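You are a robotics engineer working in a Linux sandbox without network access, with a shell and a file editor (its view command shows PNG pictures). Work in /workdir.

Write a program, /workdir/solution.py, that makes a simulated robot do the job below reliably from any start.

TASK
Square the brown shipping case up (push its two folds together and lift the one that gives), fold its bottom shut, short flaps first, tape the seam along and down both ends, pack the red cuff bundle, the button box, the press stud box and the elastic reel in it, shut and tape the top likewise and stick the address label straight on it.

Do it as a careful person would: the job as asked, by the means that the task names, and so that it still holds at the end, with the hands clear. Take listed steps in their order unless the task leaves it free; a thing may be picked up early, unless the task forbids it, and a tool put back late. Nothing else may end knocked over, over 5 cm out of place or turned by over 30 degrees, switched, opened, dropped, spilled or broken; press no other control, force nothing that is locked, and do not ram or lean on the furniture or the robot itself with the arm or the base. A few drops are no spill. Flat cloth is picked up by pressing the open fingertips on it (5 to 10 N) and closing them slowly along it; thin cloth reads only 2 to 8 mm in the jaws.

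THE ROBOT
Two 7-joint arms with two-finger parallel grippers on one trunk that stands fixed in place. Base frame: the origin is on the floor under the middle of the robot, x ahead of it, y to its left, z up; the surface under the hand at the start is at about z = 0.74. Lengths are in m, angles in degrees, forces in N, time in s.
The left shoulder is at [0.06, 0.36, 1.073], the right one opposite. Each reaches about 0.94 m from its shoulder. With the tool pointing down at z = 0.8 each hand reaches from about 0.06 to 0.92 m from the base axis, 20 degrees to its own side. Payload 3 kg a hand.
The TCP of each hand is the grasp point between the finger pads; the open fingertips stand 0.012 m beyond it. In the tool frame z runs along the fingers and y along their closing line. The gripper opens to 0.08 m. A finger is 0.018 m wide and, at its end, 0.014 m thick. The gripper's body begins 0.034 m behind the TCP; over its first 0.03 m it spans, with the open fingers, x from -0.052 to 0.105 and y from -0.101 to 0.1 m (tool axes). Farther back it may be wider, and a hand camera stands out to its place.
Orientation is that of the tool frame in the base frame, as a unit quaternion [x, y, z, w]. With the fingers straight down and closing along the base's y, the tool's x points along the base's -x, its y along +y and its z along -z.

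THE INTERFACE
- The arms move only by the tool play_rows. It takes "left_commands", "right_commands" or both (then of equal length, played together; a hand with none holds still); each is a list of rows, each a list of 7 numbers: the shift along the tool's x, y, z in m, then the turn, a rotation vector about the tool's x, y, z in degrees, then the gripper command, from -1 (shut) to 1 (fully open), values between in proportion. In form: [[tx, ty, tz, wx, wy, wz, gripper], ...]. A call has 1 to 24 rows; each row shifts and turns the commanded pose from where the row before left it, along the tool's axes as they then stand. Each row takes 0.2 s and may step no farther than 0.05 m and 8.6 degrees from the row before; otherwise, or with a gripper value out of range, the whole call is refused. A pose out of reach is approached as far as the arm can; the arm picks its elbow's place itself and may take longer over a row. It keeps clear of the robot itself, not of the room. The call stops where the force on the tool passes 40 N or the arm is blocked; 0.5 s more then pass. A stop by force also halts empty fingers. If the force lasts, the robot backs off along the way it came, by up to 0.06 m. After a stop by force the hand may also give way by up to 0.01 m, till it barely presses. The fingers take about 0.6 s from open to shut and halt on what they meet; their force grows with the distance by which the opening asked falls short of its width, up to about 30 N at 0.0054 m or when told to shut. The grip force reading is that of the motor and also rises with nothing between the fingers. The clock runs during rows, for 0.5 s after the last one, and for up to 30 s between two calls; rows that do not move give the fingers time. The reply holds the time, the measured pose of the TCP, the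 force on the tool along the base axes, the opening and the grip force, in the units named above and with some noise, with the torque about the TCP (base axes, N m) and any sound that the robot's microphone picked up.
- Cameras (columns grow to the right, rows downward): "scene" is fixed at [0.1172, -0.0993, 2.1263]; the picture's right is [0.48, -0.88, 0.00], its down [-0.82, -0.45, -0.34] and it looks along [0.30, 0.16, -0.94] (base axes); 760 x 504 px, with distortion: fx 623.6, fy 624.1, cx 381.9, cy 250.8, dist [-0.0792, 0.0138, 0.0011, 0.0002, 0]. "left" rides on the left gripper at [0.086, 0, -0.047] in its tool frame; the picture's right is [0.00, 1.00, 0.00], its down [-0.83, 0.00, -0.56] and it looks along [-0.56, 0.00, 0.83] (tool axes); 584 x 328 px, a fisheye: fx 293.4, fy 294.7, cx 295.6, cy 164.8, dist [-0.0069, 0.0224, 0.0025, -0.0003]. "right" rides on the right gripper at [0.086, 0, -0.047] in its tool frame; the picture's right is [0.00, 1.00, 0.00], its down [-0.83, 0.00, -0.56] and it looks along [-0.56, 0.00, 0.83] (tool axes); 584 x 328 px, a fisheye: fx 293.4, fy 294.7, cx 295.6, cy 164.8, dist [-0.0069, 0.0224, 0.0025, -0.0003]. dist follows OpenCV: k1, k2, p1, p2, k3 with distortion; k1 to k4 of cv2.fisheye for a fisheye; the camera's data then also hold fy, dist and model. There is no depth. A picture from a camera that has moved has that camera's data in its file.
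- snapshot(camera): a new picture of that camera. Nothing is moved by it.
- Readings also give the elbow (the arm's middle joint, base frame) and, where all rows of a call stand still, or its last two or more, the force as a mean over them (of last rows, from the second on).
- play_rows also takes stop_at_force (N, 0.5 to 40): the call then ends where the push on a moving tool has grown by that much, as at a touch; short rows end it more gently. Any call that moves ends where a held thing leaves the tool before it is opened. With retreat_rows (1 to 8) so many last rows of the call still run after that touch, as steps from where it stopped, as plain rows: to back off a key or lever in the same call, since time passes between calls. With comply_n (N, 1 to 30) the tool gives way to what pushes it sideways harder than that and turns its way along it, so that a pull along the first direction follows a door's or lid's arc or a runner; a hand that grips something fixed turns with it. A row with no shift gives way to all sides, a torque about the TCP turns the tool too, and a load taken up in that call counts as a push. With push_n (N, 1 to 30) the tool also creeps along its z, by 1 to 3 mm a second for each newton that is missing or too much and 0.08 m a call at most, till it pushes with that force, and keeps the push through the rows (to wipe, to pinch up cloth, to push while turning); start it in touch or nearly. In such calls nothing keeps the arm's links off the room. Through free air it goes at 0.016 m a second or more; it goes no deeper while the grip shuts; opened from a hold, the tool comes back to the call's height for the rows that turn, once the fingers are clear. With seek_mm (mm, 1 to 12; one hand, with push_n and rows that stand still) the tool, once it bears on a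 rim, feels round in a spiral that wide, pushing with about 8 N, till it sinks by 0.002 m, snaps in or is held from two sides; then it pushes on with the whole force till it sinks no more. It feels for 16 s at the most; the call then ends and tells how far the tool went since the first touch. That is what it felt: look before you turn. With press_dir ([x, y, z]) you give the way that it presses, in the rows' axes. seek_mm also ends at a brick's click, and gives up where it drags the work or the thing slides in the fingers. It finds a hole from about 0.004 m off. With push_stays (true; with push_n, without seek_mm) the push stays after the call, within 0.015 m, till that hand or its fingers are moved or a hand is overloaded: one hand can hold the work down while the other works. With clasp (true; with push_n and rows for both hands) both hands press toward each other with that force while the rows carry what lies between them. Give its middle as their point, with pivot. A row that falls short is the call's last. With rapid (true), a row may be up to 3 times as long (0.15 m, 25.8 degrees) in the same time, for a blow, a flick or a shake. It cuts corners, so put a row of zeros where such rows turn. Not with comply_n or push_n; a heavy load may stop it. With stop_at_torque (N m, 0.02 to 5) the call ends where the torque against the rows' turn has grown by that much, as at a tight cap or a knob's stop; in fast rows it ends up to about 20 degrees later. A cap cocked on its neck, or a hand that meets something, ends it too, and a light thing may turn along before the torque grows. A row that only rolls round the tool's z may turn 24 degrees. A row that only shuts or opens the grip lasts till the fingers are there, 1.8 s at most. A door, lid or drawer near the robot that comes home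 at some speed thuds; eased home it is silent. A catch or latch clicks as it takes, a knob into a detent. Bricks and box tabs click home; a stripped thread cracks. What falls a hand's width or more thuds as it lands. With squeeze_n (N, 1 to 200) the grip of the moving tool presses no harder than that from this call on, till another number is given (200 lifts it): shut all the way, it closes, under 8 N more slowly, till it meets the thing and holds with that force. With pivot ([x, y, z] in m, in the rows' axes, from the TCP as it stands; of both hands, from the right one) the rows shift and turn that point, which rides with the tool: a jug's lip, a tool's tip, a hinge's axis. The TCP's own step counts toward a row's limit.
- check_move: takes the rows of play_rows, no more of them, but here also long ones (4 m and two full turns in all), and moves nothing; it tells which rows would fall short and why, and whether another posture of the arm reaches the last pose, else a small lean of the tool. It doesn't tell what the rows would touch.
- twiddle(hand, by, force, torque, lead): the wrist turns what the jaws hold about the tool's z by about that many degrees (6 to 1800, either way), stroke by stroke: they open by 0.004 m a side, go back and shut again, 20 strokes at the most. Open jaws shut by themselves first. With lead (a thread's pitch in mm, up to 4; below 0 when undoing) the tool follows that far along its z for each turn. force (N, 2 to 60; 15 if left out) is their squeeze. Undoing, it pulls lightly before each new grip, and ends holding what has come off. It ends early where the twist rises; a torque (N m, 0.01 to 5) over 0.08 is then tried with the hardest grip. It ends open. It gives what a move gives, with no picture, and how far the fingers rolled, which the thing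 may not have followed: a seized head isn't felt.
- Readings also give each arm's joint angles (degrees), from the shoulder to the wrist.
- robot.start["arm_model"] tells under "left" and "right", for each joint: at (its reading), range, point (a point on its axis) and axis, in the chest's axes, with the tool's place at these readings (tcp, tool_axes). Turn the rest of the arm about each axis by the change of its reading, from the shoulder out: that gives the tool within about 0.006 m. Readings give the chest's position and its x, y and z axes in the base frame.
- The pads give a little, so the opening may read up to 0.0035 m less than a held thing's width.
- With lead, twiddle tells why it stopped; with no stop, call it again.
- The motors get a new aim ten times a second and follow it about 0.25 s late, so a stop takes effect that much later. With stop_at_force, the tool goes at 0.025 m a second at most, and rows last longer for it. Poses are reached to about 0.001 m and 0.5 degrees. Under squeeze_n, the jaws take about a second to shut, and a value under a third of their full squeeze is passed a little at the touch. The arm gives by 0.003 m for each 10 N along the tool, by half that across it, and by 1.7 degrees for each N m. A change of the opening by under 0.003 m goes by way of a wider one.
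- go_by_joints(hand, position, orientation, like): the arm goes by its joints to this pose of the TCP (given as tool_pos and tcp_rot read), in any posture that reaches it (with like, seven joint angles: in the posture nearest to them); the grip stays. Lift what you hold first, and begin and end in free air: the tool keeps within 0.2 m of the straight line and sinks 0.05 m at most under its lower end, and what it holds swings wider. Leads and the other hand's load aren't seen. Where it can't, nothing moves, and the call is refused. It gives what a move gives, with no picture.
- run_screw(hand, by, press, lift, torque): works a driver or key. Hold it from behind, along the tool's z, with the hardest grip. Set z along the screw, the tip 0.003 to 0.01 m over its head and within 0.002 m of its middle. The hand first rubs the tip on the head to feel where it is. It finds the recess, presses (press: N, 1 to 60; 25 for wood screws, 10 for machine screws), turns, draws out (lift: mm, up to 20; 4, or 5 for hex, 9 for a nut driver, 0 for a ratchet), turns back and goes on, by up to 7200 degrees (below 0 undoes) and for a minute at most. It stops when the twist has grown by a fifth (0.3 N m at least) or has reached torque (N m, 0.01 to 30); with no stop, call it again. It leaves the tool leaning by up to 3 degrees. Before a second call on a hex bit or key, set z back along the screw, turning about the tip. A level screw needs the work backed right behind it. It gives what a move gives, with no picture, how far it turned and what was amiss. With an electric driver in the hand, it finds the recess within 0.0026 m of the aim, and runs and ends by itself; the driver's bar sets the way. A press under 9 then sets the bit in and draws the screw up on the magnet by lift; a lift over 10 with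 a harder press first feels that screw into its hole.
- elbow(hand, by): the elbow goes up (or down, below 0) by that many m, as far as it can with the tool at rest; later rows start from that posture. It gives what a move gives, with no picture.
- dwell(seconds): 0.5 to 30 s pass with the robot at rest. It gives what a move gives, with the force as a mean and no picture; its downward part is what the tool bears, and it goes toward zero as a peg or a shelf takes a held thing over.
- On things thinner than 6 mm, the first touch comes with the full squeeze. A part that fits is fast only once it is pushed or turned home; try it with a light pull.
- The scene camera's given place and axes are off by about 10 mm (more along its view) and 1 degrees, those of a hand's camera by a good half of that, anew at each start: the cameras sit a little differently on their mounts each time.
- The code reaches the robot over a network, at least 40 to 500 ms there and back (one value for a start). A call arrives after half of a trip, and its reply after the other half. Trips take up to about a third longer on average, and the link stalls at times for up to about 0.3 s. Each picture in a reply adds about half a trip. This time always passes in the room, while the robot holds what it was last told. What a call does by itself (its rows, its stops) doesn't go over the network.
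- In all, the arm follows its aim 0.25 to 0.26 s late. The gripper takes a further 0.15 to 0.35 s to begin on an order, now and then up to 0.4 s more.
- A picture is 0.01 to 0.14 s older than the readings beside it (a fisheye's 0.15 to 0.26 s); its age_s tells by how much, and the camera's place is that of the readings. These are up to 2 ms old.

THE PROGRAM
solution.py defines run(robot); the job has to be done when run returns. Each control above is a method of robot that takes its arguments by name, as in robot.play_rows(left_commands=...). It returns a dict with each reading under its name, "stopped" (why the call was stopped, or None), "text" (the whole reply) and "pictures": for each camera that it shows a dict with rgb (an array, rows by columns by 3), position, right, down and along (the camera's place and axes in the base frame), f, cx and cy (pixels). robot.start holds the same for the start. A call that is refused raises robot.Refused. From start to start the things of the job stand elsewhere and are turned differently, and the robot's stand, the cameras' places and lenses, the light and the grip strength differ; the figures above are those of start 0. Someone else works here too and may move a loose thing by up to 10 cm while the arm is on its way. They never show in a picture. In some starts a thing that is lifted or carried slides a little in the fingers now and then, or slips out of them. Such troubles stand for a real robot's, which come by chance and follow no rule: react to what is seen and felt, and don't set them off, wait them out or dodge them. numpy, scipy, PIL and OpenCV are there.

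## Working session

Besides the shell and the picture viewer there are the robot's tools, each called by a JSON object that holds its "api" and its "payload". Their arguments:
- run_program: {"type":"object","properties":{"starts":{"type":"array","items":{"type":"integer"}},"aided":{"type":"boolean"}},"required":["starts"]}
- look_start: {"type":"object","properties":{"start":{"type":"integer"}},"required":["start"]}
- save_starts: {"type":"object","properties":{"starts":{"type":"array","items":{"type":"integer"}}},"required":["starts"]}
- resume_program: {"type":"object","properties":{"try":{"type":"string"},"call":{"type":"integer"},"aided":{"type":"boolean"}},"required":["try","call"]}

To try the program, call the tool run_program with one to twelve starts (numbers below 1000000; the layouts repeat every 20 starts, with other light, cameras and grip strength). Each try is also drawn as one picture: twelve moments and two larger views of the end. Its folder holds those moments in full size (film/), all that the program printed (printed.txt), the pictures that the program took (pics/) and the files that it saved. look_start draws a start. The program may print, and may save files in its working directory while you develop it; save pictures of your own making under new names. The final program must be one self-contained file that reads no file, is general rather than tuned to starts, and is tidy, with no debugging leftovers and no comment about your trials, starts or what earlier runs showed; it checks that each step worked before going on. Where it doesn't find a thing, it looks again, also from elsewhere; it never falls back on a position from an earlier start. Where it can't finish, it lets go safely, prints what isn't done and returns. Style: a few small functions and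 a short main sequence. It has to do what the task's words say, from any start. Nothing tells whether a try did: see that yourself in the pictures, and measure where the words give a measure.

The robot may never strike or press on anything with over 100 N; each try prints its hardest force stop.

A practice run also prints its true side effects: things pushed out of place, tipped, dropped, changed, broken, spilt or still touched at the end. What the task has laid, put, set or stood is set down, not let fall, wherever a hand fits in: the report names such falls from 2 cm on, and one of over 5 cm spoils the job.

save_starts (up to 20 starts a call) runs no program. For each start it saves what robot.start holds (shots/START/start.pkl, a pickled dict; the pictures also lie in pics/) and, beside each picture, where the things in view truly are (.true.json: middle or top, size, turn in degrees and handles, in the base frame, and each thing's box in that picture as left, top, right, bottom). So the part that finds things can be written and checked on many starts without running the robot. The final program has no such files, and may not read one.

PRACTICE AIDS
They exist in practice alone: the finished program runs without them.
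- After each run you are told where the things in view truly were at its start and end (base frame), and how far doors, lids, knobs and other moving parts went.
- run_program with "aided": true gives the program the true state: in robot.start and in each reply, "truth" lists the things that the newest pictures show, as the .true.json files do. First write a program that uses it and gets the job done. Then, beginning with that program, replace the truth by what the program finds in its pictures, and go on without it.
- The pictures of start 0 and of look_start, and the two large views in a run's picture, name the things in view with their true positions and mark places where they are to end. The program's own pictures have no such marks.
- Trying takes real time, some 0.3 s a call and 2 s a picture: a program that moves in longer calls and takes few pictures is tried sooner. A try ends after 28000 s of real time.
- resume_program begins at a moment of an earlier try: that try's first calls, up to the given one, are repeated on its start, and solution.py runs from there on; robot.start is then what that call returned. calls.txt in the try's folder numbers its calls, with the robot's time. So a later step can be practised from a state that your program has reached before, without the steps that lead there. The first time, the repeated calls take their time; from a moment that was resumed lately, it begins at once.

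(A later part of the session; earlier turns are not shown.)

```bash
cd /workdir && ls && wc -l src/*.py && cat mk
```

```text
aik.py
an.py
dev
ed.py
k1.py
k2.py
k3.py
k4.py
k5.py
k6.py
lay.py
layouts.pkl
lg
mk
mock
mock_a.txt
mock_b.txt
mont.py
pics
runs
shots
solution.py
src
src_048
start0
t_c2.py
t_c3.py
t_cal.py
t_case.py
t_col.py
t_e2.py
t_edge.py
t_gun.py
t_lay.py
t_mock.py
t_p2.py
t_p3.py
t_plan.py
t_see.py
t_tail.py
tr.py
v
   89 src/a_geo.py
  278 src/b_see.py
  197 src/c_arms.py
  207 src/d_ways.py
   84 src/e_plan.py
  185 src/f_bench.py
  483 src/g_job.py
  113 src/z_dev.py
 1636 total
#!/usr/bin/env python3
"""./mk [final] | ./mk [last=N] [from=RUN:step] [add=file]"""
import sys,glob,pickle,base64,ast
o=dict(a.split('=',1) if '=' in a else (a,1) for a in sys.argv[1:])
s=''.join(open(f).read() for f in sorted(glob.glob('/workdir/src/*.py')) if 'final' not in o or 'z_dev' not in f)
if 'last' in o: s+=f"LAST = {o['last']}\n"
if 'from' in o:
    r,k=o['from'].split(':'); f=open(f'/workdir/runs/{r}/states.pkl','rb')
    while True:
        S=pickle.load(f)
        if S['k']==int(k): break
    s+=f"RESUME = {base64.b64encode(pickle.dumps(S))!r}\n"; print('resume',r,'call',S['n'])
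if 'peek' in o: s+=f"PEEK = {o['peek'].split(',')}\n"
if 'add' in o: s+=open(o['add']).read()
ast.parse(s); open('/workdir/solution.py','w').write(s); print(len(s.split('\n')),'lines')
```

```bash
cd /workdir && cat src/g_job.py
```

```text
# ---------------------------------------------------------------- squaring up

RIM = np.mgrid[-.11:.261:.037, -.125:.126:.05, .01:.02:.02].reshape(3, -1).T


def opening(flat):
    return joined(at_folds(flat, 0, -.012, .1), at_folds(flat, 0, -.012), at_folds(flat, 52, 0))


def flat_spot(bench, yaws, effort, moves):
    """Where the flat case should lie for moves(frame); it stays where it is if that will do."""
    flat = bench.place[FLAT]

    def option(frame):
        distance, angle = apart(frame, flat)
        if put(frame, brick((-.11, .11), (-.05, .05), (0,)))[:, 0].min() > bench.edge:
            return frame, effort * ((distance + angle > 1e-3) + 5 * distance + angle / 100), moves(frame), put(frame, RIM)
    frames = [spot(flat[0, 3] + dx, flat[1, 3] + dy, yaw) for dx in np.arange(-6, 7) * .02 for dy in np.arange(-10, 11) * .02
              for yaw in [yaw_of(flat), *yaws]]
    return best_spot(frames, option, (.02, .02, 15 * bool(yaws)), bench.obstacles())


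def slide_clear(bench):
    """Drags the flat case to where the hands can get at its folds."""
    arms, flat, press = bench.arms, bench.place[FLAT], shift(.075, 0, .022) @ leaning(0)
    drag = flat_spot(bench, [], 7, lambda frame: [opening(frame)])[:3, 3] - flat[:3, 3]
    if np.linalg.norm(drag) > .004:
        arms.open('right', .08)
        arms.park('left')
        arms.swing({'right': [flat @ press]})
        arms.go('right', lifted(flat @ press, .12))
        flat = bench.confirm(FLAT, 'right')
        arms.go('right', lifted(flat @ press, .02))
        check(arms.go('right', lifted(flat @ press, -.008), stop_at_force=3), 'the flat case is not there')
        arms.go('right', *[arms.aim['right']] * 5, shift(drag) @ arms.aim['right'], step=.009, push_n=8)
        arms.trust('right')
        arms.by('right', .2 * UP)
        bench.place[FLAT] = refit(arms.look('right'), FLAT, shift(drag) @ flat)[0]


def look_at_folds(bench, skew):
    """Measures the lying case, and how far its walls have opened."""
    x, tint = fit(bench.arms.look(*HANDS), card, lambda x: case_solids(lying(spot(*x[:3]), x[3]), INVERTED, x[3], 0, 0),
                  vec(*planar(bench.place[FLAT]), skew), (.004, .004, 2, 4))
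    check(tint > .4, 'I cannot make out the case')
    bench.place[FLAT], bench.skew = spot(*x[:3]), x[3]


def open_case(bench):
    """Pushes the two folds together and lifts the right one; between the hands the case is slid to a handy spot."""
    arms = bench.arms
    slide_clear(bench)
    goal = flat_spot(bench, (-105, -90, -75), 1.5, lambda frame: [at_folds(frame, 42, 0), {'right': entering(frame, 20)}])
    arms.grip = dict.fromkeys(HANDS, -1.)
    arms.swing(joined(opening(bench.place[FLAT]), at_folds(goal, 52, 0)))
    arms.move(at_folds(bench.place[FLAT], 0, -.012, .14))
    flat = bench.confirm(FLAT, *HANDS)
    arms.move(at_folds(flat, 2, -.012, .03))
    check(not arms.move(at_folds(flat, 2, -.012), stop_at_force=8), 'a fingertip came down on something')
    arms.go('left', *at_folds(flat, 2, 0)['left'], step=.004)
    check(arms.go('right', *at_folds(flat, 2, .02)['right'], step=.003, stop_at_force=4), 'the folds are not where I saw them')
    slack = (inv(flat) @ arms.aim['right'])[0, 3] - (inv(flat) @ at_folds(flat, 2, 0)['right'][0])[0, 3]

    def work(frames, steps, **options):
        arms.move(joined(*[at_folds(frame, angle, squeeze, 0, slack) for frame in frames for angle, squeeze in steps]), **options)
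    work([flat], [(2, .01)], step=.003)
    work([flat], [(7, .01), (12, .008), (22, .004), (32, .002), (42, .001)], step=.006)
    work(blend(flat, goal, count(flat, goal, .007, 1.5)), [(42, .001)], step=.015)
    bench.place[FLAT] = goal
    work([goal], [(52, .0005)], step=.006)
    arms.wait(6)
    work([goal], [(42, 0), (32, 0), (22, -.001), (17, -.012)], step=.006)
    arms.move(at_folds(goal, 17, -.02, .17))
    look_at_folds(bench, 20)
    check(bench.skew > 11, 'the case did not open')


def stand_case(bench):
    """Takes the opened case by a bottom flap and stands it up, bottom upward; the hand keeps holding it."""
    arms, flat, skew = bench.arms, bench.place[FLAT], bench.skew
    swept = skeleton([case_solids(sheared(np.eye(4), a), INVERTED, a, 0, 0)[0] for a in (skew, 45, 75, 105, OVERBENT)])

    def moves(square):
        holds = [sheared(square, a) @ pinching(INVERTED, a, -.04) for a in np.linspace(skew, OVERBENT, 4)]
        pushes = squaring_way(square, skew)
        return [{'right': entering(flat, skew)[:2] + rolling(flat, skew, sheared(square, skew))[::3] + holds},
                {'left': pushes[:3] + pushes[7::3]}]
    bench.case = flat
    goal = sheared(bench.spot_for(moves, (-105, -90, -75, -60), swept), skew)
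    entry, way = entering(flat, skew), rolling(flat, skew, goal)
    arms.open('right', .05)
    arms.park('left')
    arms.swing({'right': entry + way})
    arms.go('right', *entry[:2], step=.03)
    arms.go('right', *entry[2:], step=.01)
    check(.0015 < arms.jaws('right', 0) < .012, 'the fingers missed the flap')
    arms.go('right', *way[1:], step=.015, swivel=4)
    check(arms.gap('right') > .0015, 'the case slipped from the fingers')
    check(arms.by('right', -.03 * UP, step=.004, stop_at_force=5), 'the case did not come to stand')
    arms.by('right', -.002 * UP)
    bench.case = goal
    bench.done_with(FLAT)


def raise_case(bench):
    """Opens the flat case, unless an earlier attempt has left it open, and stands it up."""
    if bench.skew > 11:
        bench.arms.swing(at_folds(bench.place[FLAT], 17, -.02, .17))
        look_at_folds(bench, bench.skew)
    if bench.skew <= 11:
        open_case(bench)
    stand_case(bench)


def square_case(bench):
    """Bends the walls' creases well past square, since card springs back."""
    arms, square, skew = bench.arms, bench.case @ inv(sheared(np.eye(4), bench.skew)), bench.skew
    if arms.gap('right') > .012 or arms.aim['right'][2, 3] > HIGH - .05:
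        arms.park('left')
        bench.pinch('right', bench.case @ pinching(INVERTED, skew, -.04), [])
    hold, way = arms.aim['right'], squaring_way(square, skew)

    def holding_at(angles):
        return [shift(.075 * (cosd(a) - cosd(skew)) * square[:3, 0]) @ hold for a in angles]
    arms.open('left', 0)
    arms.swing({'left': way})
    arms.go('left', *way[:3], step=.025)
    bench.case, bench.skew = square, 75
    arms.move({'left': way[3:], 'right': holding_at(np.linspace(skew, OVERBENT, 14))}, step=.007)
    arms.wait(5)
    arms.move({'left': [squaring(square, a) for a in (120, 100, 90)], 'right': holding_at((120, 100, 90))}, step=.008)
    arms.go('left', squaring(square, 90, .03), step=.01)
    arms.by('left', -.03 * square[:3, 0] + .15 * UP)
    arms.by('right', .012 * UP, step=.004, still=5)
    arms.by('right', -.03 * UP, step=.004, stop_at_force=3)
    bench.skew = 92
    bench.unpinch('right')
    bench.find_case()
    check(abs(bench.skew - 90) < 15, 'the case is not square')


# ---------------------------------------------------------------- flaps

FOLDS = {SHORT: (145, 83, 30), LONG: (92, 45, 15)}


def make_room_for_flaps(bench):
    top = bench.top
    parts = [(pair, sparse(way)) for pair in (LONG, SHORT)
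             for way in (fold_way(top, pair, -82 if top == UPRIGHT else -68, *FOLDS[pair][:2]), spread_way(top, pair, 0, -115))]

    def moves(frame):
        stow = [{'left': [lifted(frame @ stowing(item), .17), frame @ stowing(item)]} for item in ITEMS if top == UPRIGHT]
        return [joined(viewing(frame, pair, top), paired(frame, pair, way)) for pair, way in parts] + stow
    bench.settle(moves, range(-90, 90, 15), case_solids(np.eye(4), top, 90, -110, -115))


def hold_flaps(arms, seconds):
    """Bent flaps are held for a while, so that their creases set."""
    arms.wait(seconds)
    check(min(np.linalg.norm(arms.force(hand)) for hand in HANDS) > 1.8, 'a flap slipped from under the fingers')


def spread(bench, pair, angle, seconds):
    """Bends two opposite flaps outward."""
    arms, top = bench.arms, bench.top
    arms.grip = dict.fromkeys(HANDS, -1.)
    bench.find_case(pair, lambda frame: paired(frame, pair, sparse(spread_way(top, pair, 0, angle))))
    over, down, out, back = (paired(bench.case, pair, part) for part in spread_way(top, pair, bench.flaps[pair], angle))
    arms.move(over, step=.035)
    arms.move(down, step=.015)
    arms.move(out, step=.008)
    bench.flaps[pair] = .56 * angle
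    hold_flaps(arms, seconds)
    arms.move(back, step=.015)


def fold(bench, pair):
    """Folds two opposite flaps in. The short ones go well past level; the long ones creep past their edges."""
    arms, top, (last, rest, seconds) = bench.arms, bench.top, FOLDS[pair]

    def way():
        return fold_way(top, pair, min(bench.flaps[pair] - 10, -12), last, rest)
    arms.grip = dict.fromkeys(HANDS, -1. if pair == SHORT else 1.)
    bench.find_case(pair, lambda frame: paired(frame, pair, sparse(way())))
    check(pair == SHORT or bench.flaps[SHORT] > 77, 'the short flaps have sprung back')
    down, up, tipping, inward, back = (paired(bench.case, pair, part) for part in way())
    arms.move(down, step=.025)
    arms.move(up, step=.007)
    bench.flaps[pair] = -15
    arms.move(tipping, step=.005 if pair == SHORT else .0007)
    arms.move(inward, step=.005)
    bench.flaps[pair] = rest
    hold_flaps(arms, seconds)
    arms.move(back, step=.01)


def fold_shut(bench):
    """Short flaps first; the long ones are spread to let the hands in."""
    if bench.flaps[LONG] > -45:
        make_room_for_flaps(bench)
        spread(bench, LONG, -105, 1)
    fold(bench, SHORT)
    fold(bench, LONG)


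def open_top(bench):
    make_room_for_flaps(bench)
    spread(bench, LONG, -118, 15)
    spread(bench, SHORT, -112, 2)
    bench.find_case()
    check(max(bench.flaps.values()) < -50, 'the flaps are in the way')
    bench.arms.park('right')


def turn_over(bench):
    """Rolls the case end over end between the hands."""
    arms = bench.arms

    def way(frame):
        return joined(flipping(frame, [0], .088, .03), flipping(frame, range(0, 181, 30), .18, 0), flipping(frame, [180], .09, .03))
    bench.settle(lambda frame: [joined(viewing(frame, LONG, INVERTED), way(frame))], range(-45, 46, 15), bench.outline())
    bench.find_case(LONG, way)
    case = bench.case
    bench.clasp(flipping(case, [0], .2, .03), flipping(case, [0], .088, .018), flipping(case, [0], .088, -.0055))
    arms.move(joined(flipping(case, range(0, 181, 10), .18, -.0055), flipping(case, [180], .105, -.0055)), step=.015, swivel=5)
    arms.move(flipping(case, [180], .0905, -.0055), step=.003)
    bench.top, bench.flaps = UPRIGHT, {SHORT: 0, LONG: 0}
    arms.move(flipping(case, [180], .0905, .02), step=.005)
    arms.move(flipping(case, [180], .3, .06))
    bench.find_case()


# ---------------------------------------------------------------- taping

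def tape(bench):
    """Fetches the gun, tapes the seam along and down both ends, and puts the gun back."""
    arms, top = bench.arms, bench.top

    def carry(frame):
        grip = bench.place[GUN] @ GUN_ROLLER @ gun_grip()
        high = lifted(grip, top + .27)
        return [grip, high, *[frame @ T @ gun_grip() for T in taping(top)], high]

    def moves(frame):
        (ahead, rim), way = (frame @ T for T in holding(top)), carry(frame)
        return [{'right': way[1:]}, {'left': [ahead, ahead, rim, rim, rim], 'right': way[3:8]}]
    bench.settle(moves, range(-195, -89, 15), bench.outline())
    bench.find_case()
    check(bench.flaps[LONG] > 25, 'the long flaps have sprung back')
    arms.park('left')
    arms.open('right', .052)
    arms.swing({'right': carry(bench.case)})
    for height in (.2, .08):
        arms.go('right', lifted(carry(bench.case)[0], height))
        bench.confirm(GUN, 'right')
    grip, high, entry, ready, *_ = carry(bench.case)
    bench.gun_home = grip if bench.gun_home is None else bench.gun_home
    arms.go('right', lifted(grip, .025), step=.02)
    arms.go('right', grip, step=.005)
    check(abs(arms.jaws('right', 0) - .022) < .003, 'the fingers missed the handle of the tape gun')
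    try:
        arms.by('right', .03 * UP, step=.005)
        arms.go('right', high, step=.03)
        arms.go('right', entry, ready, step=.03, swivel=5)
        run = Taping(bench)
        run.first_end()
        run.seam()
        bench.flaps = {SHORT: 90, LONG: 90}
        run.last_end()
    finally:
        put_gun_back(bench, high)
    bench.gun_home = None


def put_gun_back(bench, high):
    arms = bench.arms
    arms.rise('left')
    if arms.gap('right') < .01:
        bench.forget(GUN)
        raise Trouble('the tape gun slipped from the fingers')
    arms.by('right', max(0, high[2, 3] - arms.aim['right'][2, 3]) * UP, step=.03)
    arms.go('right', high, lifted(bench.gun_home, .04), step=.035, swivel=6)
    arms.go('right', lifted(bench.gun_home, -.006), step=.004, stop_at_force=3)
    arms.jaws('right', .052)
    arms.by('right', .1 * UP)
    bench.place[GUN] = bench.gun_home @ inv(GUN_ROLLER @ gun_grip())


class Taping:
    """The gun's run over the case, while the left hand holds that down. Tape is heard ripping off the roll wherever
    the roller presses it on. The roller would hook on the case's edges, so it passes them in the air."""

    def __init__(self, bench):
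        self.arms, self.case, self.top, self.again = bench.arms, bench.case, bench.top, bench.flaps[LONG] == 90
        self.ahead, self.rim = (self.case @ T for T in holding(self.top))

    def grip(self, *place, twist=0):
        return self.case @ gun_on(self.top, *place) @ gun_grip(twist)

    def roll(self, *places, twist=0, step=.005):
        """Takes the gun through these places; gives what was heard."""
        self.arms.heard = []
        self.arms.go('right', *[self.grip(*place, twist=twist) for place in places], step=step, swivel=2.5)
        return self.arms.heard

    def land(self, place, direction, force):
        """Presses the roller on; gives how far off the surface it then ought to be."""
        went, felt = self.arms.press('right', self.grip(*place, .001), direction, force, .018)
        check(felt > 3, 'the roller did not meet the case')
        return .001 - went

    def hold(self, pose):
        self.arms.go('left', lifted(pose, .06 if pose is self.ahead else .015))
        check(self.arms.press('left', lifted(pose, -.003 * (pose is self.ahead)), -UP, 20, .012)[1] > 10, 'the case is not under my hand')

    def first_end(self):
        """The hand twists the handle in its jaws, which press the roller on like a spring."""
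        self.arms.open('left', .08)
        self.arms.swing({'left': [self.ahead, self.rim]})
        self.hold(self.ahead)
        low, twists = (0, FIRST_LEAN, -TAIL, -.002), (0, 1.5, 3, 5, 8, 12, 17, 22, 27)
        twist = next((t for t in twists if 'rip' in self.roll(low, twist=t) or self.again and t > 5), None)
        check(twist is not None, 'the tape did not start')
        self.roll(low, twist=twist + 1)
        self.roll((0, FIRST_LEAN, -.01, -.002), twist=twist + 4)
        self.roll((0, FIRST_LEAN, -.01, .004))

    def seam(self):
        self.roll(*[(slope, TOP_LEAN, 0, .007) for slope in (20, 55)], (90, TOP_LEAN, -.1, .006), step=.008)
        off = self.land((90, TOP_LEAN, -.1), -UP, 8)
        heard = self.roll((90, TOP_LEAN, -.04, off))
        self.arms.by('left', .03 * UP, step=.008)
        self.arms.go('left', shift(.03 * self.case[:3, 0] - .1 * self.case[:3, 1]) @ lifted(self.ahead, .05), lifted(self.rim, .06))
        self.hold(self.rim)
        heard = heard + self.roll((90, TOP_LEAN, .102, off))
        self.roll((90, TOP_LEAN, .104, off + .009))
        check(heard.count('rip') > 4 or self.again, 'the tape did not run along the seam')

    def last_end(self):
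        """Rolls down the wall, then tips the gun and presses till its blade cuts the tape."""
        self.roll(*[(slope, np.interp(slope, [95, 180], [20, LAST_LEAN]), 0, .008) for slope in (95, 115, 135, 160, 180)],
                  (180, LAST_LEAN, .015, .007), step=.009)
        off = self.land((180, LAST_LEAN, .015), -self.case[:3, 0], 5.5)
        down = 'rip' in self.roll((180, LAST_LEAN, TAIL + .005, off))
        self.roll((180, 50, TAIL + .005, off + .001), step=.009)
        any('snap' in self.roll((180, lean, TAIL + .005, off - more), step=.006)
            for lean, more in zip(np.linspace(CUT_LEAN + 1, CUT_LEAN - 3, 6), np.arange(6) * .003))
        self.roll((180, CUT_LEAN, TAIL, .025), step=.009)
        self.arms.go('right', self.case @ taping(self.top)[-1] @ gun_grip(), step=.03, swivel=5)
        check(down or self.again, 'the tape did not go down the end')


# ---------------------------------------------------------------- packing and labelling

def pack(bench, item):
    arms, (width, *_) = bench.arms, ITEMS[item]
    drop = bench.case @ stowing(item)

    def grip(yaw):
        return bench.place[item] @ turn(UP, yaw) @ picking(item)
    others = [ConvexHull(put(bench.place[thing], solid)).equations for thing, solid in BULK if thing in bench.place and thing not in (item, TRAY)]
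    yaw = best([(yaw, 0, [{'left': [grip(yaw)]}], NOTHING) for yaw in range(0, 360, 30 if item is REEL else 180)], others)[0]
    check(yaw is not None, f'I cannot reach the {item.name}')
    arms.open('left', width + .016)
    arms.swing({'left': [grip(yaw)]})
    arms.go('left', lifted(grip(yaw), .08))
    bench.confirm(item, 'left')
    hold = grip(yaw)
    arms.go('left', lifted(hold, .035), step=.02)
    bench.forget(item)
    check(not arms.go('left', hold, step=.006, stop_at_force=5), 'the fingers came down on something')
    check(.03 < arms.jaws('left', 0) < width + .012, f'the fingers missed the {item.name}')
    arms.go('left', lifted(hold, .2), step=.025)
    arms.swing({'left': [lifted(drop, .17), drop]})
    held = arms.gap('left')
    check(held > .03, f'the {item.name} slipped from the fingers')
    bench.done_with(item)
    try:
        arms.go('left', lifted(drop, .1), step=.035)
        arms.go('left', lifted(drop, .03), step=.012)
    finally:
        arms.by('left', (drop[2, 3] - .008 - arms.aim['left'][2, 3]) * UP, step=.004, stop_at_force=3)
        arms.jaws('left', held + .007)
        arms.by('left', .17 * UP, step=.025)


def label(bench):
    """The right hand lays the label on one top flap; the left presses it on while the right lets go."""
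    arms = bench.arms

    def target(frame):
        return frame @ shift(0, .037, UPRIGHT)

    def fetch(frame):
        nip, out = (bench.place[LABEL] @ nipping(x, z, 40) for x, z in ((-.057, .075), (-.077, .09)))
        return [*[nip @ shift(0, 0, -back) for back in (.13, .05, 0)], out, lifted(out, .17), *[target(frame) @ T for T in laying()]]

    def moves(frame):
        return [{'right': fetch(frame)[4:]}, {'left': [lifted(target(frame) @ on_top(.03, 0, 45), up) for up in (.2, 0)]}]
    bench.settle(moves, range(15, 136, 15), bench.outline())
    bench.find_case()
    arms.park('left')
    arms.open('right', .03)
    arms.swing({'right': fetch(bench.case)})
    for k in (0, 1):
        arms.go('right', fetch(bench.case)[k], step=.03)
        bench.confirm(LABEL, 'right')
    _, before, nip, out, high, over, *lay = fetch(bench.case)
    arms.go('right', before, nip, step=.008)
    arms.jaws('right', 0)
    arms.go('right', out, step=.004)
    check(arms.gap('right') > .0002, 'the fingers missed the address label')
    arms.go('right', high, step=.015)
    arms.go('right', over, step=.025, swivel=5)
    arms.go('right', *lay, step=.006, swivel=3)
    press_label(arms, target(bench.case))
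    inspect_label(bench, target(bench.case))


def press_label(arms, place):
    arms.open('left', .03)
    arms.swing({'left': [place @ on_top(.03, 0, 45)]})
    for x in (.038, .002, -.038):
        arms.go('left', place @ on_top(x, .03, 45), step=.03)
        arms.press('left', place @ on_top(x, .001, 45), -UP, 9, .009)
        if x == .002:
            arms.jaws('right', .008)
            arms.by('right', -.04 * place[:3, 0], step=.004)
            arms.by('right', -.08 * place[:3, 0] + .1 * UP)
        arms.by('left', .03 * UP, step=.01)


def inspect_label(bench, place):
    bench.arms.swing(viewing(shift(bench.case[:3, 3]), LONG, UPRIGHT))
    x, tint = fit(bench.arms.look(*HANDS), white, lambda x: [put(lifted(spot(*x), UPRIGHT - LABEL.height), LABEL.solids[0])],
                  planar(place), (.004, .004, 4))
    check(tint > .1 and abs(x[2] - yaw_of(place)) < 8, 'the address label does not lie straight on the case')


# ---------------------------------------------------------------- the job

STEPS = [('open the case and stand it up', raise_case), ('square the case', square_case),
         ('fold the bottom shut', fold_shut), ('tape the bottom', tape), ('turn the case over', turn_over), ('open the top', open_top),
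         *[('pack the ' + item.name, pack, item) for item in ITEMS],
         ('fold the top shut', fold_shut), ('tape the top', tape), ('stick the address label on', label)]


def recover(bench):
    """Frees the hands and looks afresh at the case."""
    bench.let_go()
    if FLAT in bench.sought:
        bench.forget(FLAT)
    else:
        bench.find_case()
    bench.arms.park(*HANDS)


def attempt(bench, name, step, *arguments):
    """Tries a step up to three times; true if it worked."""
    for again in range(3):
        try:
            if again:
                recover(bench)
            if step is pack and arguments[0] not in bench.sought:
                return True
            bench.survey()
            step(bench, *arguments)
            return True
        except (Trouble, bench.arms.robot.Refused) as trouble:
            print(f'Trying to {name}: {trouble}')
    return False


def run(robot):
    bench = Bench(Arms(robot))
    left = list(itertools.dropwhile(lambda step: attempt(bench, *step), STEPS))
    with contextlib.suppress(Trouble, robot.Refused):
        bench.let_go()
        bench.arms.park(*HANDS)
    print('Not done: ' + ', '.join(name for name, *_ in left) if left else 'The case is packed, taped and labelled.')
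```

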